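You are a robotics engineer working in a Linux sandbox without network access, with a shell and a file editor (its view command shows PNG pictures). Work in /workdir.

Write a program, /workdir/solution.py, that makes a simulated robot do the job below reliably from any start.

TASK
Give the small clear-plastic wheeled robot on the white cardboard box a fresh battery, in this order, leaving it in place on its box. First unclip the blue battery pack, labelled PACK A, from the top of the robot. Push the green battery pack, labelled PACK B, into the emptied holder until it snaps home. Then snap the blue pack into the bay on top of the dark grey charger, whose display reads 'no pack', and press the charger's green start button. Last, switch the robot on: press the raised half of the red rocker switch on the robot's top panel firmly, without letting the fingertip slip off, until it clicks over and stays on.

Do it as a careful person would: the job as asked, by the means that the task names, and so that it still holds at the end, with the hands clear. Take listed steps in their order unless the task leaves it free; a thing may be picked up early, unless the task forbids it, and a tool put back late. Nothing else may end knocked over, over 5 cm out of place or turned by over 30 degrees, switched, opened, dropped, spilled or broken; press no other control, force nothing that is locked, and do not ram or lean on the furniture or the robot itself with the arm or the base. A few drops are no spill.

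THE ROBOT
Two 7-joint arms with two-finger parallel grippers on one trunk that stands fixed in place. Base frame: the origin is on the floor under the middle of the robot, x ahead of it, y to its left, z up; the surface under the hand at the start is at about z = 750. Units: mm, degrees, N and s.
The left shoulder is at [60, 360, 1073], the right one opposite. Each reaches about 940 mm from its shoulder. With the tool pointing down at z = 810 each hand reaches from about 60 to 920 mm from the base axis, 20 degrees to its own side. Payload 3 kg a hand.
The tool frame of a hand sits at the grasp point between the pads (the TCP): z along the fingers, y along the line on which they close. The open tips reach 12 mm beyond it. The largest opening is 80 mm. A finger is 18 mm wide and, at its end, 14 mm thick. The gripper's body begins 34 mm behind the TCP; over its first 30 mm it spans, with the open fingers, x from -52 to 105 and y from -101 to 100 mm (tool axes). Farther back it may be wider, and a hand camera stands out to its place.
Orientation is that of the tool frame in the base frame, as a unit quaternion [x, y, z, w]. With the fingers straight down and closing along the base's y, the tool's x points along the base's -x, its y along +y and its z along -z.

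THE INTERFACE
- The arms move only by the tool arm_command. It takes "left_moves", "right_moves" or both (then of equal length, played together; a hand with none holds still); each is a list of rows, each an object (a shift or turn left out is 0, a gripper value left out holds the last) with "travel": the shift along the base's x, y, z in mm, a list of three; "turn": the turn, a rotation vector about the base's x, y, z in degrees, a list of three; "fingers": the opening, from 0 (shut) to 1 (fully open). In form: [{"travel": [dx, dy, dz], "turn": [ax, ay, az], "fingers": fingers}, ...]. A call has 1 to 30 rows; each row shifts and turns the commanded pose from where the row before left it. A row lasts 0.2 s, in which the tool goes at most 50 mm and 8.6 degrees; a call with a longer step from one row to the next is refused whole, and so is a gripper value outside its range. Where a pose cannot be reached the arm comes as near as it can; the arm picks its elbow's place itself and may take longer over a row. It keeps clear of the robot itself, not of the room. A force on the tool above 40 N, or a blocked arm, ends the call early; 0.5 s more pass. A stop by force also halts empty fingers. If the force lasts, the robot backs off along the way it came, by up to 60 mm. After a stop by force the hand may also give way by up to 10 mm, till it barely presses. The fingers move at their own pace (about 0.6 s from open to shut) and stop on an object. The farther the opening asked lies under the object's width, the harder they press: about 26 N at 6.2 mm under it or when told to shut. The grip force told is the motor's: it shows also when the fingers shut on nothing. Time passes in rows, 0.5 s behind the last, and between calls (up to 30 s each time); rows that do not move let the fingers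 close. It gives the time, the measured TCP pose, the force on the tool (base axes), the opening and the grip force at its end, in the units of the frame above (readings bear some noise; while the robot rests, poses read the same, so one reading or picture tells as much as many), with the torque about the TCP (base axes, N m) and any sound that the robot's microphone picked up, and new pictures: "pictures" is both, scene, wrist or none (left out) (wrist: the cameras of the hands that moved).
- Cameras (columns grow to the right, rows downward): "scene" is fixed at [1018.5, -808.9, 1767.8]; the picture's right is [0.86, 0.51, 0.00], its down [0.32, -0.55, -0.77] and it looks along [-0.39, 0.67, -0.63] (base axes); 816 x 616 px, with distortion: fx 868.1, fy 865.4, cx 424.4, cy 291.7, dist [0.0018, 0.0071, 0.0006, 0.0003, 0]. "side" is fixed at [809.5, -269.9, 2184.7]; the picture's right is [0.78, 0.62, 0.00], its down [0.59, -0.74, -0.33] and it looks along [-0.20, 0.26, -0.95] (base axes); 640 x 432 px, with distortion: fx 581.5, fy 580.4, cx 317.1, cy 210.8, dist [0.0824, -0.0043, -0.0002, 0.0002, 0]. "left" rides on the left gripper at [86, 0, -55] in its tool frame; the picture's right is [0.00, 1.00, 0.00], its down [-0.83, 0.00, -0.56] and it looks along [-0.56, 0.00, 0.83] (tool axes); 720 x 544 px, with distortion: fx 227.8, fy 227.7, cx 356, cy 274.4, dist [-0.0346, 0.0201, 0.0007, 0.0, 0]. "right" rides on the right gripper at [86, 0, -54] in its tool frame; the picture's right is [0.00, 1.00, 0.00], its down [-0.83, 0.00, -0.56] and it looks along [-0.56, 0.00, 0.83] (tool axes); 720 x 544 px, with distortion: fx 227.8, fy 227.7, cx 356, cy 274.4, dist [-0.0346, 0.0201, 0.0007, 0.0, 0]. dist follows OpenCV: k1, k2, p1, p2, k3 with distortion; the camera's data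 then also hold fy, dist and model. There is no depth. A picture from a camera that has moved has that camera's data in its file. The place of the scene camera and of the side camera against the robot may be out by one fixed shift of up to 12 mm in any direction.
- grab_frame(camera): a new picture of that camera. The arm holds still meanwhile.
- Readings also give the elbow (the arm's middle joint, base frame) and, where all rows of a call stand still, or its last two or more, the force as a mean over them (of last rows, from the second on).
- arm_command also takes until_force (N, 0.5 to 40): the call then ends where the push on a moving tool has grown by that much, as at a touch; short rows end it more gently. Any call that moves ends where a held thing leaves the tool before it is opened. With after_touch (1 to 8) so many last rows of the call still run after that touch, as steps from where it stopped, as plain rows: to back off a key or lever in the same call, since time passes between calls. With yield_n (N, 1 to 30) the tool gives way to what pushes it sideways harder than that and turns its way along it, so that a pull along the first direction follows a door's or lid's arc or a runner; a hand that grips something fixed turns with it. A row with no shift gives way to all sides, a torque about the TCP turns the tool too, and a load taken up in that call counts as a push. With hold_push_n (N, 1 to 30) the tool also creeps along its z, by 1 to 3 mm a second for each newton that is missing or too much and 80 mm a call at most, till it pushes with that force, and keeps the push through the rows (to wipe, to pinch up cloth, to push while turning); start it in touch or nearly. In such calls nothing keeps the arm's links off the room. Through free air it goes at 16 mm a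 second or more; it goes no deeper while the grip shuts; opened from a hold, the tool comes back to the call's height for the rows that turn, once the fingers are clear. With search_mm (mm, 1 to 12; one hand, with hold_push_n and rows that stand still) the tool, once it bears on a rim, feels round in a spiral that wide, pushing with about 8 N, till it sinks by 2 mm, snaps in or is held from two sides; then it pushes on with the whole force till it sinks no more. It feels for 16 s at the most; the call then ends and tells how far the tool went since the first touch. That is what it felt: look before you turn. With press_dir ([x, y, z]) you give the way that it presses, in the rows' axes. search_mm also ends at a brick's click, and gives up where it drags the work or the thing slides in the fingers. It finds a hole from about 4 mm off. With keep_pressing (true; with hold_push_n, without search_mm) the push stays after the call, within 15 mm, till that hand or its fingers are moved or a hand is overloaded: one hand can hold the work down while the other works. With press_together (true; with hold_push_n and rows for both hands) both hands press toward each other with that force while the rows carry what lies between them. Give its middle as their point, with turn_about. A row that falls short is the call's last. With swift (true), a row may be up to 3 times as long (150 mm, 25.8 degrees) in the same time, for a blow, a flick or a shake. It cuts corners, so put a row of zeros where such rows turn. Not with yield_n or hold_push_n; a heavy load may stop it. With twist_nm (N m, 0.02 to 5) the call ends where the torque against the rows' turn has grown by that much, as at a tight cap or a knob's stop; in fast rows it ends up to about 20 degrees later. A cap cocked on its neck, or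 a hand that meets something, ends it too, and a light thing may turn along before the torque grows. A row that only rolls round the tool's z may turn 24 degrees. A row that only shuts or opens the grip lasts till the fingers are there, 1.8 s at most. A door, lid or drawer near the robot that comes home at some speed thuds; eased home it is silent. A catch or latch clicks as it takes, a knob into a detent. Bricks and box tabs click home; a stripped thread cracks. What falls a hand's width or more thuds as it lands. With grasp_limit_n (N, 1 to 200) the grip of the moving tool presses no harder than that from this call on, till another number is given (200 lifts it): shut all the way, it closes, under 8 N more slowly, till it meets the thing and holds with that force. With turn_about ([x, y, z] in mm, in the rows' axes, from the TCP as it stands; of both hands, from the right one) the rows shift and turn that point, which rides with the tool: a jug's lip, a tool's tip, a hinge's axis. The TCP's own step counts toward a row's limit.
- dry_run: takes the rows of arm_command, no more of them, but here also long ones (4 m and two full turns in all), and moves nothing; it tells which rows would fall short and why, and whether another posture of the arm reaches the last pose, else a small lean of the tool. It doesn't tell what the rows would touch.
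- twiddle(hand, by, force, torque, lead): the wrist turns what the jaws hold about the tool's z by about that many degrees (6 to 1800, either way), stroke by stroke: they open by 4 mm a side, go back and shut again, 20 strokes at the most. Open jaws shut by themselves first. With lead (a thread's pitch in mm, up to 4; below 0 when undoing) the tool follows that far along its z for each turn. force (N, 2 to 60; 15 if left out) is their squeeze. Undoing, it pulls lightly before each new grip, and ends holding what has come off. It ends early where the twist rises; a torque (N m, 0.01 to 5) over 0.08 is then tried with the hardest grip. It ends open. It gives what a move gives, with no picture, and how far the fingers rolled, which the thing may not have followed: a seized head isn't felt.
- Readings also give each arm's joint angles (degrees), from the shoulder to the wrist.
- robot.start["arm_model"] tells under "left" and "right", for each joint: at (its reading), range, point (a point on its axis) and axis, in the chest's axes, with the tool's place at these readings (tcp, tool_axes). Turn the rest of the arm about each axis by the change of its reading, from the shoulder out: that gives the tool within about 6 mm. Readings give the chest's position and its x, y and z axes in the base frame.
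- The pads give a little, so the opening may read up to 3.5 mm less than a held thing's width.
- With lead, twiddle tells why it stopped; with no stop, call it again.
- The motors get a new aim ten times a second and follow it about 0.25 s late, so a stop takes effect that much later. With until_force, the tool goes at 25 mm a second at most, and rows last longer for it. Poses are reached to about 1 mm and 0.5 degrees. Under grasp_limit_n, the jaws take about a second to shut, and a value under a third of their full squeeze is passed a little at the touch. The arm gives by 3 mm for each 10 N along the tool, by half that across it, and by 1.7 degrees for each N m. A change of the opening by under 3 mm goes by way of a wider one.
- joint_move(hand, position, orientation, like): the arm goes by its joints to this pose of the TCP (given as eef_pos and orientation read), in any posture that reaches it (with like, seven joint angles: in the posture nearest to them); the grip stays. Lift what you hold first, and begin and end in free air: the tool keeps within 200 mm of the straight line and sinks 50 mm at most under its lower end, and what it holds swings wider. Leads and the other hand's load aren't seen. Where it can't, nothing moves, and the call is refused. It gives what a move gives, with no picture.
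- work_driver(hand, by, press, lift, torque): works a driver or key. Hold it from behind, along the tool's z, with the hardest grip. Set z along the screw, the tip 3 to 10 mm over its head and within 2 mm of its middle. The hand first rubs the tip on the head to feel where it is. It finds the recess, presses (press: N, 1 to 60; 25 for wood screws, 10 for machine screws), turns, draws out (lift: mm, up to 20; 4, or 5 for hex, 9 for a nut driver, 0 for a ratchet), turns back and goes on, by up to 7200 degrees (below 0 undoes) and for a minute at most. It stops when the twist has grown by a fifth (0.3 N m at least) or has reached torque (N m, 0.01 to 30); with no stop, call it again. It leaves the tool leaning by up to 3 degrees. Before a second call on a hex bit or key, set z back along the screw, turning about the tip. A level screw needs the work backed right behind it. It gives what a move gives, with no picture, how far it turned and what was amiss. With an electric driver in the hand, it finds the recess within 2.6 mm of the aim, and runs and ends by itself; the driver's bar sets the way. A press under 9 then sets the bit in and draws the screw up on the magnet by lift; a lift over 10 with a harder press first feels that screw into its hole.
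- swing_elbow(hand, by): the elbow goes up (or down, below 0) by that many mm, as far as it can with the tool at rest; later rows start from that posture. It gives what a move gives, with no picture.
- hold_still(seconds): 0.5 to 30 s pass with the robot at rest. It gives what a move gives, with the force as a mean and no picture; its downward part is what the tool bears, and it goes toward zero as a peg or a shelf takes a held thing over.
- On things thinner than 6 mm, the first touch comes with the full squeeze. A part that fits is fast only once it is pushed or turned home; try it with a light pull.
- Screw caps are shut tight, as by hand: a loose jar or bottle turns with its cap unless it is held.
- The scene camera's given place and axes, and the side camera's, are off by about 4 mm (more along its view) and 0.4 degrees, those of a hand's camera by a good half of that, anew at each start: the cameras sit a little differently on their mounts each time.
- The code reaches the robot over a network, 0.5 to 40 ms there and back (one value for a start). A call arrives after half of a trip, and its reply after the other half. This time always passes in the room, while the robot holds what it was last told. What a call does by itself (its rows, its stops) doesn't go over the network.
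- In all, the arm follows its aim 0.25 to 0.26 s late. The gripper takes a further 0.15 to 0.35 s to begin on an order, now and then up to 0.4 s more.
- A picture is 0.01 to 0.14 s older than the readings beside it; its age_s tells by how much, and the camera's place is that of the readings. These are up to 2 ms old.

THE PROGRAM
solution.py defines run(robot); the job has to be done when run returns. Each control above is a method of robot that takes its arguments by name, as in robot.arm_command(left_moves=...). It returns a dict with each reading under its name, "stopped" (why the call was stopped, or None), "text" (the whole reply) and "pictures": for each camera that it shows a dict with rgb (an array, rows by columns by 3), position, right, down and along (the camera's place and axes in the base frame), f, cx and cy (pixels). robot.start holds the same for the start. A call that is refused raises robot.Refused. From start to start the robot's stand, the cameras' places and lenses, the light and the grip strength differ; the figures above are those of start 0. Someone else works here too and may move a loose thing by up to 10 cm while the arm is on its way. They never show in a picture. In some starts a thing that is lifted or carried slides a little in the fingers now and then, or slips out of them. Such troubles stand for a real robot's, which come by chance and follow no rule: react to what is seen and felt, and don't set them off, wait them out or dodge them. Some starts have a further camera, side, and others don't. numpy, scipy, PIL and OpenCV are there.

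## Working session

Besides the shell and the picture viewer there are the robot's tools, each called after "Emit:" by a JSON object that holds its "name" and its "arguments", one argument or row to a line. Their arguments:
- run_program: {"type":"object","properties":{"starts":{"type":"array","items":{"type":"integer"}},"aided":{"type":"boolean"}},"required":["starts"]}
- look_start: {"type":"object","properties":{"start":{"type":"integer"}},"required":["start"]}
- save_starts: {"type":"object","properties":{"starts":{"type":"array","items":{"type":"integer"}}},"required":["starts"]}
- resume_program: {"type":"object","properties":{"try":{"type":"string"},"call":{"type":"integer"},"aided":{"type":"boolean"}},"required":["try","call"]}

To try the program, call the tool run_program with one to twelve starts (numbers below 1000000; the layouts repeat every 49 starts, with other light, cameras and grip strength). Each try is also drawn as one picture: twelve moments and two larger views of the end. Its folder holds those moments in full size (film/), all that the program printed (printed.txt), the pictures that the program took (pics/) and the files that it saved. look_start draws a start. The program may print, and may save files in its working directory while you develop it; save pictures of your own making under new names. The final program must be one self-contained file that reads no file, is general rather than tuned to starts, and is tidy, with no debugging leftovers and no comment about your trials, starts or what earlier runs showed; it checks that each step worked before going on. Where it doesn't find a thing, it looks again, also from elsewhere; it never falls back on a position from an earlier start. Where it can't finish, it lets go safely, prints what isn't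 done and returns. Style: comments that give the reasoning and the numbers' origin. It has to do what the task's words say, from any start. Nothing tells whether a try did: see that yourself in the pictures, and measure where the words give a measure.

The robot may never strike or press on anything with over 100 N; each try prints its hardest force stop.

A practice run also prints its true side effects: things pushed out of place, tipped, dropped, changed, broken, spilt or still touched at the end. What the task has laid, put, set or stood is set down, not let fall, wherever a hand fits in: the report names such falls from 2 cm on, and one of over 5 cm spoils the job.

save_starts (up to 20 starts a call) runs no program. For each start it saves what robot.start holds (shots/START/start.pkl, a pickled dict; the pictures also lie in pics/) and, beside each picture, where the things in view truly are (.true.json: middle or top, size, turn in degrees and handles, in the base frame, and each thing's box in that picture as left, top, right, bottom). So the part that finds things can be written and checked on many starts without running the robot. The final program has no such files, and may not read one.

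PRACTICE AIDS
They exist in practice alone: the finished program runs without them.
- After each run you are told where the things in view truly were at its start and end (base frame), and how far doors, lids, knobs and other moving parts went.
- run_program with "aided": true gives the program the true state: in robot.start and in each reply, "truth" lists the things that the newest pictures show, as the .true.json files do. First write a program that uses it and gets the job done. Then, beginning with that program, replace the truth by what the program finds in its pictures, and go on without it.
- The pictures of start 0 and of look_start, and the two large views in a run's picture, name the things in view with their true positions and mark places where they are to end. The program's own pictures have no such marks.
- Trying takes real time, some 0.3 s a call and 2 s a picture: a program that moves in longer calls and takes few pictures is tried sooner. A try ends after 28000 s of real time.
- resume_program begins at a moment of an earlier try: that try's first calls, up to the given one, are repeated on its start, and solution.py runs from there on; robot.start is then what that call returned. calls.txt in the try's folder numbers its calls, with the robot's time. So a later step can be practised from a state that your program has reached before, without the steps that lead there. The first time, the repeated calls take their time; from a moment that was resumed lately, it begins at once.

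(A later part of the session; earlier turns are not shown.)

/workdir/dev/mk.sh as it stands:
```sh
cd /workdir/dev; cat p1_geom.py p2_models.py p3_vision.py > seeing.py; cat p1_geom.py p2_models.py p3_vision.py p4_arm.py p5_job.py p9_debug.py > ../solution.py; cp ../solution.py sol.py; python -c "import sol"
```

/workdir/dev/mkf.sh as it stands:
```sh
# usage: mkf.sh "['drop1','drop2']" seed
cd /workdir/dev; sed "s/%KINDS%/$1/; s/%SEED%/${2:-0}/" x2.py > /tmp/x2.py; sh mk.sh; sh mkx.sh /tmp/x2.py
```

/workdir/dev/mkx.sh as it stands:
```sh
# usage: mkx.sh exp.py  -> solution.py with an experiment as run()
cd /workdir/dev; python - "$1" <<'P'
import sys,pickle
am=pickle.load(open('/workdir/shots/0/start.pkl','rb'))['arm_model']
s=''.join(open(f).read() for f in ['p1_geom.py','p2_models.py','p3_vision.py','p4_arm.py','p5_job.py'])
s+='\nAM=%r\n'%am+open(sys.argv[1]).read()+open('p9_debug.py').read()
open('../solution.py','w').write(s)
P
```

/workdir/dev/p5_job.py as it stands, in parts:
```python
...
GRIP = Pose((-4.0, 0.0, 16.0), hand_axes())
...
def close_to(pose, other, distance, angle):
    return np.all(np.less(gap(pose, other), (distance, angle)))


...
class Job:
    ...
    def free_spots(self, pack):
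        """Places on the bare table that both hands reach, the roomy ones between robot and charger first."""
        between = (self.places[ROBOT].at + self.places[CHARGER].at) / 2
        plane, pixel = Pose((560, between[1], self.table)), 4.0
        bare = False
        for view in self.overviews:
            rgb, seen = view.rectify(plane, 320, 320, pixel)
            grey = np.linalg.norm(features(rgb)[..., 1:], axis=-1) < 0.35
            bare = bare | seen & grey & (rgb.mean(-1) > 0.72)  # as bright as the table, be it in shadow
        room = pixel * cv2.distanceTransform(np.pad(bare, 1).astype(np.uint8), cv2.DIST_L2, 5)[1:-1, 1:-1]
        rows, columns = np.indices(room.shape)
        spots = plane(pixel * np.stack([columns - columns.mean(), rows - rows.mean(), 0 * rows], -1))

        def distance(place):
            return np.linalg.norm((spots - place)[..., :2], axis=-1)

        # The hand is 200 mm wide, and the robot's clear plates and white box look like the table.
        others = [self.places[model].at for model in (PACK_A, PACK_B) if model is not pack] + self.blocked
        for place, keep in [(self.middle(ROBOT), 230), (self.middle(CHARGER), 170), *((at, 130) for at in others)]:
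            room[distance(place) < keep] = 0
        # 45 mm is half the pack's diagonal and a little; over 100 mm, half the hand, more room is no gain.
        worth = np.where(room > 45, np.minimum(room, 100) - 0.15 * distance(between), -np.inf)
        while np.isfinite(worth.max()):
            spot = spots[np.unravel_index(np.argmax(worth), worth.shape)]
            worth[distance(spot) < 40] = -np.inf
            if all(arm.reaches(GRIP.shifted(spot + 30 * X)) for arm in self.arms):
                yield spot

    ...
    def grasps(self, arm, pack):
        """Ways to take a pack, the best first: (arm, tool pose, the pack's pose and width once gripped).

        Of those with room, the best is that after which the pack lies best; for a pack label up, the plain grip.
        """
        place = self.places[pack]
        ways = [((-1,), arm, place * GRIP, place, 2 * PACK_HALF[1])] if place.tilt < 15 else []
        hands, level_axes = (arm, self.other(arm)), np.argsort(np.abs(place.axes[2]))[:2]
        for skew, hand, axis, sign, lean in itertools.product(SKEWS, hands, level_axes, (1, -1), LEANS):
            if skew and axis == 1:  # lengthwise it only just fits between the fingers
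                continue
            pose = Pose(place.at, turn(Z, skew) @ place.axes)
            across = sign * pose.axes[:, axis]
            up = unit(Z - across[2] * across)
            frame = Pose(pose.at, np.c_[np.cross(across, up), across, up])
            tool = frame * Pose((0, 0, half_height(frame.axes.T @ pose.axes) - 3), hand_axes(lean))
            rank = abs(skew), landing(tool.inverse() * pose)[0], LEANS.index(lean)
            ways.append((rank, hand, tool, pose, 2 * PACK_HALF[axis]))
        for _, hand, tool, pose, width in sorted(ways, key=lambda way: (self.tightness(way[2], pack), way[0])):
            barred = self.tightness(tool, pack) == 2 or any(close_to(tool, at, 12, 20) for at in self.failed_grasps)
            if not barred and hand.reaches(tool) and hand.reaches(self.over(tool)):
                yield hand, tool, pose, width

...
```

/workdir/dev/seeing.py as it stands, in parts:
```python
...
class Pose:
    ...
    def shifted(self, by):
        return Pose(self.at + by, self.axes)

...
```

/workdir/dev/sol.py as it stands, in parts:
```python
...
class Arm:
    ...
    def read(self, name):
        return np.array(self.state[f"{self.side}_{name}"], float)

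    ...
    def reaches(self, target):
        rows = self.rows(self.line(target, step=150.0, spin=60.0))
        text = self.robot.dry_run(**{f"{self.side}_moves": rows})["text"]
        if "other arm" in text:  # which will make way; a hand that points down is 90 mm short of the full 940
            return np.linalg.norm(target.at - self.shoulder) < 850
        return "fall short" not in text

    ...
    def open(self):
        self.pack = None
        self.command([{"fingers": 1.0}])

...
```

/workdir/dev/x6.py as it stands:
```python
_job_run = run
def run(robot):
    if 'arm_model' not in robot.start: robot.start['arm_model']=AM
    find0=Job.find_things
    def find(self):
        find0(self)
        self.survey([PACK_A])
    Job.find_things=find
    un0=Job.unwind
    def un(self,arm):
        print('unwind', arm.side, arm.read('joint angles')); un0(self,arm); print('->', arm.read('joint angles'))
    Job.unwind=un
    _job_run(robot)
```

```bash
cd /workdir; sh dev/mkf.sh "['drop1','drop2','drop3','drop2n','drop1','drop2']" 7
```

```text
(no output)
```

Emit:
{"name": "run_program", "arguments": {
  "starts": [0,1,2,3,4,5,6,7],
  "aided": true
}}

```text
start 0: the program ran to its end; ended at 253 s after 171 calls; force stops 0; side effects: none; picture: runs/047_start0/film.png
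truly, at the start (base frame, mm): wheeled chassis middle [781.0, 288.0, 857.0], turned -90.0 degrees; pack charger middle [562.0, -200.0, 774.0], turned -90.0 degrees; charger start button middle [533.0, -239.0, 785.0], slid to -0.0 (shut 0.0, open 2.0); chassis power switch middle [758.0, 316.0, 924.0], turned to -12.0 degrees (shut -12.0, open 12.0); roller button middle [754.0, 296.0, 922.0], slid to -0.0 (shut 0.0, open 2.0); kick button middle [754.0, 276.0, 922.0], slid to -0.0 (shut 0.0, open 2.0); speed dial middle [757.0, 250.0, 928.0], turned to 0.0 degrees (shut 0.0, open 270.0); zero button middle [786.0, 312.0, 922.0], slid to -0.0 (shut 0.0, open 2.0); battery pack middle [824.0, 282.0, 930.0], turned -90.0 degrees; wooden gear middle [708.0, 331.0, 837.0], turned to 0.0 degrees (shut 0.0, open 360.0); dribbler roller middle [710.0, 279.0, 828.0], turned to -0.0 degrees (shut 0.0, open 360.0); spoked wheel middle [730.0, 361.0, 806.0], turned to 0.0 degrees (shut 0.0, open 360.0); orange ball middle [525.0, 280.0, 785.0], turned -90.0 degrees; kicker plate middle [724.0, 280.0, 802.0], slid to -0.0 (shut 0.0, open 12.0); spare battery pack middle [525.0, -65.0, 763.0], turned -66.0 degrees
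truly, at the end (base frame, mm): wheeled chassis middle [782.0, 288.0, 857.0], turned -90.0 degrees; pack charger middle [561.0, -199.0, 774.0], turned -90.0 degrees; charger start button middle [532.0, -238.0, 785.0], slid to -0.0 (shut 0.0, open 2.0); chassis power switch middle [758.0, 316.0, 924.0], turned to 12.0 degrees (shut -12.0, open 12.0); blue spare wheel middle [510.0, 415.0, 758.0], turned -90.0 degrees; orange ball middle [525.0, 280.0, 785.0], turned -90.0 degrees; board on its block middle [510.0, -390.0, 757.0], turned -90.0 degrees; soldering iron middle [601.0, -530.0, 791.0], turned 0.0 degrees; pack charger plug middle [690.0, -360.0, 835.0], turned -90.0 degrees; white spare wheel middle [535.0, 490.0, 758.0], turned -90.0 degrees; roller button middle [755.0, 296.0, 922.0], slid to -0.0 (shut 0.0, open 2.0); motor lead middle [491.0, -293.0, 751.0], turned -65.0 degrees; parts dish middle [525.0, 280.0, 767.0], turned -90.0 degrees; kick button middle [755.0, 276.0, 922.0], slid to -0.0 (shut 0.0, open 2.0); speed dial middle [758.0, 250.0, 928.0], turned to 0.0 degrees (shut 0.0, open 270.0); pack charger cord middle [628.0, -405.0, 756.0]
truly, parts that move: charger start button slides from 0 (shut) to 2 (open) mm: -0 at the start, -0 to 2 on the way, -0 at the end; chassis power switch turns from -12 (shut) to 12 (open) degrees: -12 at the start, -12 to 12 on the way, 12 at the end; roller button slides from 0 (shut) to 2 (open) mm: -0 at the start, -0 to -0 on the way, -0 at the end; kick button slides from 0 (shut) to 2 (open) mm: -0 at the start, -0 to -0 on the way, -0 at the end; speed dial turns from 0 (shut) to 270 (open) degrees: 0 at the start, 0 to 0 on the way, 0 at the end; zero button slides from 0 (shut) to 2 (open) mm: -0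 at the start, -0 to -0 on the way, -0 at the end; wooden gear turns from 0 (shut) to 360 (open) degrees: 0 at the start, 0 to 0 on the way, 0 at the end; dribbler roller turns from 0 (shut) to 360 (open) degrees: -0 at the start, -0 to -0 on the way, -0 at the end
FAULT drop1
Trouble: pack A is not between the fingers.
Done: pack B is in the robot, pack A is charging and the robot is on.

start 1: the program ran to its end; ended at 251 s after 170 calls; force stops 0; side effects: none; picture: runs/047_start1/film.png
truly, at the start (base frame, mm): wheeled chassis middle [881.0, 238.0, 857.0], turned -90.0 degrees; pack charger middle [662.0, -250.0, 774.0], turned -90.0 degrees; charger start button middle [633.0, -289.0, 785.0], slid to -0.0 (shut 0.0, open 2.0); chassis power switch middle [858.0, 266.0, 924.0], turned to -12.0 degrees (shut -12.0, open 12.0); roller button middle [854.0, 246.0, 922.0], slid to -0.0 (shut 0.0, open 2.0); kick button middle [854.0, 226.0, 922.0], slid to -0.0 (shut 0.0, open 2.0); speed dial middle [857.0, 200.0, 928.0], turned to 0.0 degrees (shut 0.0, open 270.0); zero button middle [886.0, 262.0, 922.0], slid to -0.0 (shut 0.0, open 2.0); wooden gear middle [808.0, 281.0, 837.0], turned to 0.0 degrees (shut 0.0, open 360.0); orange ball middle [625.0, 230.0, 785.0], turned -90.0 degrees; battery pack middle [924.0, 232.0, 930.0], turned -90.0 degrees; dribbler roller middle [810.0, 229.0, 828.0], turned to -0.0 degrees (shut 0.0, open 360.0); parts dish middle [625.0, 230.0, 767.0], turned -90.0 degrees
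truly, at the end (base frame, mm): wheeled chassis middle [882.0, 237.0, 857.0], turned -90.0 degrees; pack charger middle [662.0, -250.0, 774.0], turned -90.0 degrees; charger start button middle [632.0, -289.0, 785.0], slid to -0.0 (shut 0.0, open 2.0); chassis power switch middle [859.0, 266.0, 924.0], turned to 12.0 degrees (shut -12.0, open 12.0); board on its block middle [610.0, -440.0, 757.0], turned -90.0 degrees; blue spare wheel middle [610.0, 365.0, 758.0], turned -90.0 degrees; motor lead middle [591.0, -343.0, 751.0], turned -65.0 degrees; white spare wheel middle [635.0, 440.0, 758.0], turned -90.0 degrees; orange ball middle [625.0, 230.0, 785.0], turned -90.0 degrees; battery pack middle [686.0, -250.0, 800.0], turned -90.0 degrees; soldering iron middle [701.0, -580.0, 791.0], turned 0.0 degrees; pack charger plug middle [790.0, -410.0, 835.0], turned -90.0 degrees; parts dish middle [625.0, 230.0, 767.0], turned -90.0 degrees
truly, parts that move: charger start button slides from 0 (shut) to 2 (open) mm: -0 at the start, -0 to 2 on the way, -0 at the end; chassis power switch turns from -12 (shut) to 12 (open) degrees: -12 at the start, -12 to 12 on the way, 12 at the end; roller button slides from 0 (shut) to 2 (open) mm: -0 at the start, -0 to -0 on the way, -0 at the end; kick button slides from 0 (shut) to 2 (open) mm: -0 at the start, -0 to -0 on the way, -0 at the end; speed dial turns from 0 (shut) to 270 (open) degrees: 0 at the start, 0 to 0 on the way, 0 at the end; zero button slides from 0 (shut) to 2 (open) mm: -0 at the start, -0 to -0 on the way, -0 at the end; wooden gear turns from 0 (shut) to 360 (open) degrees: 0 at the start, 0 to 0 on the way, 0 at the end; dribbler roller turns from 0 (shut) to 360 (open) degrees: -0 at the start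, -0 to -0 on the way, -0 at the end
FAULT drop3
Trouble: pack A is not between the fingers.
Done: pack B is in the robot, pack A is charging and the robot is on.

start 2: the program ran to its end; ended at 248 s after 172 calls; force stops 0; side effects: none; picture: runs/047_start2/film.png
truly, at the start (base frame, mm): wheeled chassis middle [881.0, 288.0, 857.0], turned -90.0 degrees; pack charger middle [662.0, -200.0, 774.0], turned -90.0 degrees; charger start button middle [633.0, -239.0, 785.0], slid to -0.0 (shut 0.0, open 2.0); chassis power switch middle [858.0, 316.0, 924.0], turned to -12.0 degrees (shut -12.0, open 12.0); orange ball middle [625.0, 280.0, 785.0], turned -90.0 degrees; parts dish middle [625.0, 280.0, 767.0], turned -90.0 degrees
truly, at the end (base frame, mm): wheeled chassis middle [882.0, 288.0, 857.0], turned -90.0 degrees; pack charger middle [661.0, -200.0, 774.0], turned -90.0 degrees; charger start button middle [632.0, -240.0, 785.0], slid to -0.0 (shut 0.0, open 2.0); chassis power switch middle [859.0, 316.0, 924.0], turned to 12.0 degrees (shut -12.0, open 12.0); blue spare wheel middle [610.0, 415.0, 758.0], turned -90.0 degrees; board on its block middle [610.0, -390.0, 757.0], turned -90.0 degrees; orange ball middle [625.0, 280.0, 785.0], turned -90.0 degrees; white spare wheel middle [635.0, 490.0, 758.0], turned -90.0 degrees; motor lead middle [591.0, -293.0, 751.0], turned -65.0 degrees; soldering iron middle [701.0, -530.0, 791.0], turned 0.0 degrees; parts dish middle [625.0, 280.0, 767.0], turned -90.0 degrees; pack charger plug middle [790.0, -360.0, 835.0], turned -90.0 degrees; soldering switch middle [630.0, -698.0, 829.0], turned to -12.0 degrees (shut -12.0, open 12.0)
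truly, parts that move: charger start button slides from 0 (shut) to 2 (open) mm: -0 at the start, -0 to 2 on the way, -0 at the end; chassis power switch turns from -12 (shut) to 12 (open) degrees: -12 at the start, -12 to 12 on the way, 12 at the end; soldering switch turns from -12 (shut) to 12 (open) degrees: -12 at the start, -12 to -12 on the way, -12 at the end; speed dial turns from 0 (shut) to 270 (open) degrees: 0 at the start, 0 to 0 on the way, 0 at the end; kick button slides from 0 (shut) to 2 (open) mm: -0 at the start, -0 to -0 on the way, -0 at the end; roller button slides from 0 (shut) to 2 (open) mm: -0 at the start, -0 to -0 on the way, -0 at the end; zero button slides from 0 (shut) to 2 (open) mm: -0 at the start, -0 to -0 on the way, -0 at the end; dribbler roller turns from 0 (shut) to 360 (open) degrees: -0 at the start, -0 to -0 on the way, 0 at the end
FAULT drop1
Trouble: pack A is not between the fingers.
Done: pack B is in the robot, pack A is charging and the robot is on.

start 3: the program ran to its end; ended at 260 s after 188 calls; force stops 0; side effects: none; picture: runs/047_start3/film.png
truly, at the start (base frame, mm): wheeled chassis middle [831.0, 338.0, 857.0], turned -90.0 degrees; pack charger middle [613.0, -150.0, 774.0], turned -90.0 degrees; charger start button middle [583.0, -189.0, 785.0], slid to -0.0 (shut 0.0, open 2.0); chassis power switch middle [808.0, 366.0, 924.0], turned to -12.0 degrees (shut -12.0, open 12.0); speed dial middle [807.0, 300.0, 928.0], turned to 0.0 degrees (shut 0.0, open 270.0); kick button middle [804.0, 326.0, 922.0], slid to -0.0 (shut 0.0, open 2.0); roller button middle [804.0, 346.0, 922.0], slid to -0.0 (shut 0.0, open 2.0); zero button middle [836.0, 362.0, 922.0],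 slid to -0.0 (shut 0.0, open 2.0); battery pack middle [874.0, 332.0, 930.0], turned -90.0 degrees; spare battery pack middle [575.0, -15.0, 763.0], turned -66.0 degrees; orange ball middle [575.0, 330.0, 785.0], turned -90.0 degrees; wooden gear middle [758.0, 381.0, 837.0], turned to 0.0 degrees (shut 0.0, open 360.0); dribbler roller middle [760.0, 330.0, 828.0], turned to -0.0 degrees (shut 0.0, open 360.0); pack charger plug middle [740.0, -310.0, 835.0], turned -90.0 degrees; wood offcut middle [681.0, -53.0, 751.0], turned -90.0 degrees
truly, at the end (base frame, mm): wheeled chassis middle [832.0, 338.0, 857.0], turned -90.0 degrees; pack charger middle [612.0, -150.0, 774.0], turned -90.0 degrees; charger start button middle [582.0, -189.0, 785.0], slid to -0.0 (shut 0.0, open 2.0); chassis power switch middle [809.0, 366.0, 924.0], turned to 12.0 degrees (shut -12.0, open 12.0); orange ball middle [575.0, 330.0, 785.0], turned -90.0 degrees; soldering iron middle [652.0, -480.0, 791.0], turned 0.0 degrees; blue spare wheel middle [560.0, 465.0, 758.0], turned -90.0 degrees; board on its block middle [560.0, -340.0, 757.0], turned -90.0 degrees; parts dish middle [575.0, 330.0, 767.0], turned -90.0 degrees; soldering switch middle [580.0, -648.0, 829.0], turned to -12.0 degrees (shut -12.0, open 12.0); white spare wheel middle [585.0, 540.0, 758.0], turned -90.0 degrees; pack charger plug middle [740.0, -310.0, 835.0], turned -90.0 degrees; motor lead middle [541.0, -243.0, 751.0], turned -65.0 degrees; roller button middle [805.0, 346.0, 922.0], slid to -0.0 (shut 0.0, open 2.0); wheel brush middle [570.0, 225.0, 767.0], turned -10.0 degrees; kick button middle [805.0, 326.0, 922.0], slid to -0.0 (shut 0.0, open 2.0)
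truly, parts that move: charger start button slides from 0 (shut) to 2 (open) mm: -0 at the start, -0 to 2 on the way, -0 at the end; chassis power switch turns from -12 (shut) to 12 (open) degrees: -12 at the start, -12 to 12 on the way, 12 at the end; speed dial turns from 0 (shut) to 270 (open) degrees: 0 at the start, 0 to 0 on the way, 0 at the end; kick button slides from 0 (shut) to 2 (open) mm: -0 at the start, -0 to -0 on the way, -0 at the end; roller button slides from 0 (shut) to 2 (open) mm: -0 at the start, -0 to -0 on the way, -0 at the end; zero button slides from 0 (shut) to 2 (open) mm: -0 at the start, -0 to -0 on the way, -0 at the end; wooden gear turns from 0 (shut) to 360 (open) degrees: 0 at the start, 0 to 0 on the way, 0 at the end; dribbler roller turns from 0 (shut) to 360 (open) degrees: -0 at the start, -0 to -0 on the way, -0 at the end
FAULT drop1
Trouble: pack A is not between the fingers.
Done: pack B is in the robot, pack A is charging and the robot is on.

start 4: the program ran to its end; ended at 260 s after 221 calls; force stops 0; side effects: none; picture: runs/047_start4/film.png
truly, at the start (base frame, mm): wheeled chassis middle [831.0, 288.0, 857.0], turned -90.0 degrees; pack charger middle [613.0, -200.0, 774.0], turned -90.0 degrees; charger start button middle [583.0, -239.0, 785.0], slid to -0.0 (shut 0.0, open 2.0); chassis power switch middle [808.0, 316.0, 924.0], turned to -12.0 degrees (shut -12.0, open 12.0); speed dial middle [807.0, 250.0, 928.0], turned to 0.0 degrees (shut 0.0, open 270.0); orange ball middle [575.0, 280.0, 785.0], turned -90.0 degrees; roller button middle [804.0, 296.0, 922.0], slid to -0.0 (shut 0.0, open 2.0)
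truly, at the end (base frame, mm): wheeled chassis middle [832.0, 288.0, 857.0], turned -90.0 degrees; pack charger middle [612.0, -200.0, 774.0], turned -90.0 degrees; charger start button middle [582.0, -239.0, 785.0], slid to -0.0 (shut 0.0, open 2.0); chassis power switch middle [809.0, 316.0, 924.0], turned to 12.0 degrees (shut -12.0, open 12.0); blue spare wheel middle [560.0, 415.0, 758.0], turned -90.0 degrees; orange ball middle [575.0, 280.0, 785.0], turned -90.0 degrees; board on its block middle [560.0, -390.0, 757.0], turned -90.0 degrees; soldering iron middle [652.0, -530.0, 791.0], turned 0.0 degrees; white spare wheel middle [585.0, 490.0, 758.0], turned -90.0 degrees; motor lead middle [541.0, -293.0, 751.0], turned -65.0 degrees; parts dish middle [575.0, 280.0, 767.0], turned -90.0 degrees; pack charger plug middle [740.0, -360.0, 835.0], turned -90.0 degrees; roller button middle [805.0, 296.0, 922.0], slid to -0.0 (shut 0.0, open 2.0); wooden gear middle [759.0, 332.0, 837.0], turned to 0.0 degrees (shut 0.0, open 360.0); kick button middle [805.0, 276.0, 922.0], slid to -0.0 (shut 0.0, open 2.0); battery pack middle [636.0, -200.0, 800.0], turned -90.0 degrees
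truly, parts that move: charger start button slides from 0 (shut) to 2 (open) mm: -0 at the start, -0 to 2 on the way, -0 at the end; chassis power switch turns from -12 (shut) to 12 (open) degrees: -12 at the start, -12 to 12 on the way, 12 at the end; speed dial turns from 0 (shut) to 270 (open) degrees: 0 at the start, 0 to 0 on the way, 0 at the end; roller button slides from 0 (shut) to 2 (open) mm: -0 at the start, -0 to -0 on the way, -0 at the end; soldering switch turns from -12 (shut) to 12 (open) degrees: -12 at the start, -12 to -12 on the way, -12 at the end; zero button slides from 0 (shut) to 2 (open) mm: -0 at the start, -0 to -0 on the way, -0 at the end; dribbler roller turns from 0 (shut) to 360 (open) degrees: -0 at the start, -0 to -0 on the way, -0 at the end; wooden gear turns from 0 (shut) to 360 (open) degrees: 0 at the start, 0 to 0 on the way, 0 at the end
FAULT drop1
Trouble: pack A is not between the fingers.
Done: pack B is in the robot, pack A is charging and the robot is on.

start 5: the program ran to its end; ended at 255 s after 165 calls; force stops 0; side effects: none; picture: runs/047_start5/film.png
truly, at the start (base frame, mm): wheeled chassis middle [781.0, 288.0, 857.0], turned -90.0 degrees; pack charger middle [562.0, -200.0, 774.0], turned -90.0 degrees; charger start button middle [533.0, -239.0, 785.0], slid to -0.0 (shut 0.0, open 2.0); chassis power switch middle [758.0, 316.0, 924.0], turned to -12.0 degrees (shut -12.0, open 12.0); roller button middle [754.0, 296.0, 922.0], slid to -0.0 (shut 0.0, open 2.0); speed dial middle [757.0, 250.0, 928.0], turned to 0.0 degrees (shut 0.0, open 270.0); kick button middle [754.0, 276.0, 922.0], slid to -0.0 (shut 0.0, open 2.0)
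truly, at the end (base frame, mm): wheeled chassis middle [783.0, 288.0, 857.0], turned -90.0 degrees; pack charger middle [562.0, -200.0, 774.0], turned -90.0 degrees; charger start button middle [532.0, -239.0, 785.0], slid to -0.0 (shut 0.0, open 2.0); chassis power switch middle [759.0, 316.0, 924.0], turned to 12.0 degrees (shut -12.0, open 12.0); blue spare wheel middle [510.0, 415.0, 758.0], turned -90.0 degrees; orange ball middle [525.0, 280.0, 785.0], turned -90.0 degrees; board on its block middle [510.0, -390.0, 757.0], turned -90.0 degrees; soldering iron middle [601.0, -530.0, 791.0], turned 0.0 degrees; pack charger plug middle [690.0, -360.0, 835.0], turned -90.0 degrees; white spare wheel middle [535.0, 490.0, 758.0], turned -90.0 degrees; roller button middle [756.0, 296.0, 922.0], slid to -0.0 (shut 0.0, open 2.0); kick button middle [756.0, 276.0, 922.0], slid to -0.0 (shut 0.0, open 2.0); parts dish middle [525.0, 280.0, 767.0], turned -90.0 degrees; motor lead middle [491.0, -293.0, 751.0], turned -65.0 degrees; wooden gear middle [709.0, 331.0, 838.0], turned to 0.0 degrees (shut 0.0, open 360.0); speed dial middle [759.0, 250.0, 928.0], turned to 0.0 degrees (shut 0.0, open 270.0)
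truly, parts that move: charger start button slides from 0 (shut) to 2 (open) mm: -0 at the start, -0 to 2 on the way, -0 at the end; chassis power switch turns from -12 (shut) to 12 (open) degrees: -12 at the start, -12 to 12 on the way, 12 at the end; roller button slides from 0 (shut) to 2 (open) mm: -0 at the start, -0 to -0 on the way, -0 at the end; speed dial turns from 0 (shut) to 270 (open) degrees: 0 at the start, 0 to 0 on the way, 0 at the end; kick button slides from 0 (shut) to 2 (open) mm: -0 at the start, -0 to -0 on the way, -0 at the end; soldering switch turns from -12 (shut) to 12 (open) degrees: -12 at the start, -12 to -12 on the way, -12 at the end; heat dial turns from 0 (shut) to 270 (open) degrees: 135 at the start, 135 to 135 on the way, 135 at the end; zero button slides from 0 (shut) to 2 (open) mm: -0 at the start, -0 to -0 on the way, -0 at the end
FAULT drop3
Trouble: pack A is not between the fingers.
Done: pack B is in the robot, pack A is charging and the robot is on.

start 6: the program ran to its end; ended at 311 s after 264 calls; force stops 0; side effects: none; picture: runs/047_start6/film.png
truly, at the start (base frame, mm): wheeled chassis middle [881.0, 238.0, 857.0], turned -90.0 degrees; pack charger middle [662.0, -250.0, 774.0], turned -90.0 degrees; charger start button middle [633.0, -289.0, 785.0], slid to -0.0 (shut 0.0, open 2.0); chassis power switch middle [858.0, 266.0, 924.0], turned to -12.0 degrees (shut -12.0, open 12.0)
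truly, at the end (base frame, mm): wheeled chassis middle [882.0, 237.0, 857.0], turned -90.0 degrees; pack charger middle [662.0, -250.0, 774.0], turned -90.0 degrees; charger start button middle [633.0, -289.0, 785.0], slid to -0.0 (shut 0.0, open 2.0); chassis power switch middle [859.0, 265.0, 924.0], turned to 12.0 degrees (shut -12.0, open 12.0); blue spare wheel middle [610.0, 365.0, 758.0], turned -90.0 degrees; board on its block middle [610.0, -440.0, 757.0], turned -90.0 degrees; motor lead middle [591.0, -343.0, 751.0], turned -65.0 degrees; white spare wheel middle [635.0, 440.0, 758.0], turned -90.0 degrees; orange ball middle [625.0, 230.0, 785.0], turned -90.0 degrees; battery pack middle [687.0, -250.0, 800.0], turned -90.0 degrees; soldering iron middle [701.0, -580.0, 791.0], turned 0.0 degrees; parts dish middle [625.0, 230.0, 767.0], turned -90.0 degrees; pack charger plug middle [790.0, -410.0, 835.0], turned -90.0 degrees
truly, parts that move: charger start button slides from 0 (shut) to 2 (open) mm: -0 at the start, -0 to 2 on the way, -0 at the end; chassis power switch turns from -12 (shut) to 12 (open) degrees: -12 at the start, -12 to 12 on the way, 12 at the end; speed dial turns from 0 (shut) to 270 (open) degrees: 0 at the start, 0 to 0 on the way, 0 at the end; kick button slides from 0 (shut) to 2 (open) mm: -0 at the start, -0 to -0 on the way, -0 at the end; roller button slides from 0 (shut) to 2 (open) mm: -0 at the start, -0 to -0 on the way, -0 at the end; zero button slides from 0 (shut) to 2 (open) mm: -0 at the start, -0 to -0 on the way, -0 at the end; wooden gear turns from 0 (shut) to 360 (open) degrees: 0 at the start, 0 to 0 on the way, 0 at the end; dribbler roller turns from 0 (shut) to 360 (open) degrees: -0 at the start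, -0 to -0 on the way, -0 at the end
FAULT drop1
Trouble: pack A is not between the fingers.
Done: pack B is in the robot, pack A is charging and the robot is on.

start 7: the program ran to its end; ended at 224 s after 362 calls; force stops 0; side effects: none; picture: runs/047_start7/film.png
truly, at the start (base frame, mm): wheeled chassis middle [881.0, 288.0, 857.0], turned -90.0 degrees; pack charger middle [662.0, -200.0, 774.0], turned -90.0 degrees; charger start button middle [633.0, -239.0, 785.0], slid to -0.0 (shut 0.0, open 2.0); chassis power switch middle [858.0, 316.0, 924.0], turned to -12.0 degrees (shut -12.0, open 12.0)
truly, at the end (base frame, mm): wheeled chassis middle [882.0, 287.0, 857.0], turned -90.0 degrees; pack charger middle [662.0, -200.0, 774.0], turned -90.0 degrees; charger start button middle [633.0, -239.0, 785.0], slid to -0.0 (shut 0.0, open 2.0); chassis power switch middle [859.0, 316.0, 924.0], turned to -12.0 degrees (shut -12.0, open 12.0); blue spare wheel middle [610.0, 415.0, 758.0], turned -90.0 degrees; board on its block middle [610.0, -390.0, 757.0], turned -90.0 degrees; orange ball middle [625.0, 280.0, 785.0], turned -90.0 degrees; motor lead middle [591.0, -293.0, 751.0], turned -65.0 degrees; white spare wheel middle [635.0, 490.0, 758.0], turned -90.0 degrees; soldering iron middle [701.0, -530.0, 791.0], turned 0.0 degrees; parts dish middle [625.0, 280.0, 767.0], turned -90.0 degrees; pack charger plug middle [790.0, -360.0, 835.0], turned -90.0 degrees; soldering switch middle [630.0, -698.0, 829.0], turned to -12.0 degrees (shut -12.0, open 12.0)
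truly, parts that move: charger start button slides from 0 (shut) to 2 (open) mm: -0 at the start, -0 to -0 on the way, -0 at the end; chassis power switch turns from -12 (shut) to 12 (open) degrees: -12 at the start, -12 to -12 on the way, -12 at the end; soldering switch turns from -12 (shut) to 12 (open) degrees: -12 at the start, -12 to -12 on the way, -12 at the end; speed dial turns from 0 (shut) to 270 (open) degrees: 0 at the start, 0 to 0 on the way, 0 at the end; kick button slides from 0 (shut) to 2 (open) mm: -0 at the start, -0 to -0 on the way, -0 at the end; roller button slides from 0 (shut) to 2 (open) mm: -0 at the start, -0 to -0 on the way, -0 at the end; zero button slides from 0 (shut) to 2 (open) mm: -0 at the start, -0 to -0 on the way, -0 at the end; dribbler roller turns from 0 (shut) to 360 (open) degrees: -0 at the start, -0 to -0 on the way, -0 at the end
FAULT drop1
Trouble: pack A is not between the fingers.
Trouble: the hand has met something on the way to pack A.
Trouble: neither hand can get at pack A.
Trouble: the hand has met something on the way to pack A.
Trouble: neither hand can get at pack A.
Trouble: the hand has met something on the way to pack A.
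Trouble: neither hand can get at pack A.
Trouble: the hand has met something on the way to pack A.
Not done: snapping pack A into the charger; starting the charger; switching the robot on; taking the hands clear.
```

```bash
cd /workdir; cut -c1-150 runs/047_start7/log.txt | grep -v "'pic'" | sed -n '9,18p;30,40p'; ls runs/047_start7/film; ls runs/047_start7/pics | tail -8
```

```text
held 0.91 [-0.2, -0.2, 0.4] r[-0.3, 0.6, 0.3]
spot [808.0, -17.0, 763.5] r[-0.2, -0.6, 0.0] 26.00
  #26 t48.5 ['heard: thud']
dropped at [857.7, 119.9, 1004.2] r[-175.1, -0.7, -40.6]
Trouble: pack A is not between the fingers.
approach pack A 0.98 [858.9, 110.1, 763.2] r[0.0, 0.0, -0.8]
approach pack A 0.96 [859.0, 110.5, 763.2] r[0.0, 0.0, -0.6]
take left [2.8, 2.8, -6.0] r[-0.0, -0.0, 45.0] 34.00 skew 45.00
Trouble: the hand has met something on the way to pack A.
approach pack A 0.97 [858.8, 110.3, 763.2] r[0.0, 0.0, -0.5]
seated ['snap'] [1.4, -0.1, -0.5] r[0.0, 0.0, -0.0] 0.82
approach pack A 0.96 [858.9, 110.4, 763.2] r[0.0, 0.0, -0.5]
Trouble: neither hand can get at pack A.
approach pack A 0.93 [858.9, 110.4, 763.2] r[0.0, 0.0, -0.5]
take left [2.8, 2.8, -6.0] r[0.0, 0.0, 45.0] 34.00 skew 45.00
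Trouble: the hand has met something on the way to pack A.
approach pack A 0.94 [858.8, 110.3, 762.9] r[0.0, 0.0, -0.6]
Trouble: neither hand can get at pack A.
approach pack A 0.95 [858.7, 110.4, 762.9] r[0.0, 0.0, -0.5]
take left [2.8, 2.8, -6.0] r[-0.0, -0.0, 45.0] 34.00 skew 45.00
Trouble: the hand has met something on the way to pack A.
00_0s.png
01_26s.png
02_36s.png
03_54s.png
04_74s.png
05_86s.png
06_102s.png
07_118s.png
08_142s.png
09_169s.png
10_195s.png
11_224s.png
226_left.json
226_left.png
270_left.json
270_left.png
310_left.json
310_left.png
354_left.json
354_left.png
```

```bash
cd /workdir/dev; grep take ../runs/044_start17/log.txt; python - <<'E'
s=open('p5_job.py').read()
def rep(old,new):
    global s
    assert s.count(old)==1,old
    s=s.replace(old,new)
rep("close_to(tool, at, 12, 20)","close_to(tool, at, 12, 10)")
rep('''            if all(arm.reaches(GRIP.shifted(spot + 30 * X)) for arm in self.arms):
''','''            if all(arm.reaches(GRIP.shifted(spot + 100 * X)) for arm in self.arms):  # even if someone moves it
''')
open('p5_job.py','w').write(s)
E
cd ..; sh dev/mkx.sh x6.py; grep -n "arm_command" runs/047_start7/calls.txt | sed -n 18,32p
```

```text
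take left [0.0, -0.0, -0.0] r[-0.0, 0.0, -0.0] 72.00 skew 0.00
take left [5.8, 5.8, -4.3] r[6.3, -15.2, 44.7] 34.00 skew 45.00
take right [0.0, 0.0, -0.0] r[0.0, 0.0, -0.0] 72.00 skew 0.00
21:21 46.0 s arm_command
26:26 48.5 s arm_command
27:27 50.0 s arm_command
28:28 50.9 s arm_command
29:29 52.4 s arm_command
31:31 53.5 s arm_command
32:32 54.2 s arm_command
34:34 56.9 s arm_command
35:35 57.6 s arm_command
58:58 61.4 s arm_command
59:59 62.1 s arm_command
60:60 68.6 s arm_command
61:61 71.9 s arm_command
62:62 72.8 s arm_command
63:63 73.6 s arm_command
```

Emit:
{"name": "resume_program", "arguments": {
  "try": "047_start7",
  "call": 36
}}

```text
start 7: the program ran to its end; ended at 300 s after 208 calls; force stops 0; side effects: none; picture: runs/048_start7/film.png
truly, at the start (base frame, mm): wheeled chassis middle [881.0, 288.0, 857.0], turned -90.0 degrees; pack charger middle [662.0, -200.0, 774.0], turned -90.0 degrees; charger start button middle [633.0, -239.0, 785.0], slid to -0.0 (shut 0.0, open 2.0); chassis power switch middle [858.0, 316.0, 924.0], turned to -12.0 degrees (shut -12.0, open 12.0)
truly, at the end (base frame, mm): wheeled chassis middle [882.0, 288.0, 857.0], turned -90.0 degrees; pack charger middle [661.0, -200.0, 774.0], turned -90.0 degrees; charger start button middle [632.0, -239.0, 785.0], slid to -0.0 (shut 0.0, open 2.0); chassis power switch middle [859.0, 316.0, 924.0], turned to 12.0 degrees (shut -12.0, open 12.0); blue spare wheel middle [610.0, 415.0, 758.0], turned -90.0 degrees; board on its block middle [610.0, -390.0, 757.0], turned -90.0 degrees; orange ball middle [625.0, 280.0, 785.0], turned -90.0 degrees; motor lead middle [591.0, -293.0, 751.0], turned -65.0 degrees; white spare wheel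 middle [635.0, 490.0, 758.0], turned -90.0 degrees; soldering iron middle [701.0, -530.0, 791.0], turned 0.0 degrees; parts dish middle [625.0, 280.0, 767.0], turned -90.0 degrees; pack charger plug middle [790.0, -360.0, 835.0], turned -90.0 degrees; soldering switch middle [630.0, -698.0, 829.0], turned to -12.0 degrees (shut -12.0, open 12.0)
truly, parts that move: charger start button slides from 0 (shut) to 2 (open) mm: -0 at the start, -0 to 2 on the way, -0 at the end; chassis power switch turns from -12 (shut) to 12 (open) degrees: -12 at the start, -12 to 12 on the way, 12 at the end; soldering switch turns from -12 (shut) to 12 (open) degrees: -12 at the start, -12 to -12 on the way, -12 at the end; speed dial turns from 0 (shut) to 270 (open) degrees: 0 at the start, 0 to 0 on the way, 0 at the end; kick button slides from 0 (shut) to 2 (open) mm: -0 at the start, -0 to -0 on the way, -0 at the end; roller button slides from 0 (shut) to 2 (open) mm: -0 at the start, -0 to -0 on the way, -0 at the end; zero button slides from 0 (shut) to 2 (open) mm: -0 at the start, -0 to -0 on the way, -0 at the end; dribbler roller turns from 0 (shut) to 360 (open) degrees: -0 at the start, -0 to -0 on the way, -0 at the end
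Done: pack B is in the robot, pack A is charging and the robot is on.
```

```bash
cd /workdir; grep -E "take|spot|approach pack A" runs/048_start7/log.txt | cut -c1-130; sh dev/mkf.sh "['drop2','drop2n','drop2','drop2n','slide1','slide2','slide3','move180']" 11
```

```text
approach pack A 0.95 [850.3, 132.8, 763.4] r[0.0, 0.0, -4.6]
take left [0.0, 0.0, 0.0] r[-0.0, -0.0, -0.0] 72.00 skew 0.00
approach pack A 0.98 [850.3, 133.0, 763.3] r[0.0, 0.0, -4.6]
take left [2.8, 2.8, -6.0] r[0.0, 0.0, 45.0] 34.00 skew 45.00
spot [524.0, 31.2, 764.0] r[0.7, 1.2, 0.0] 26.00
approach pack A 0.98 [523.8, 31.2, 764.0] r[0.7, 1.2, -0.8]
take right [0.0, 0.0, 0.0] r[-0.0, 0.0, 0.0] 72.00 skew 0.00
```

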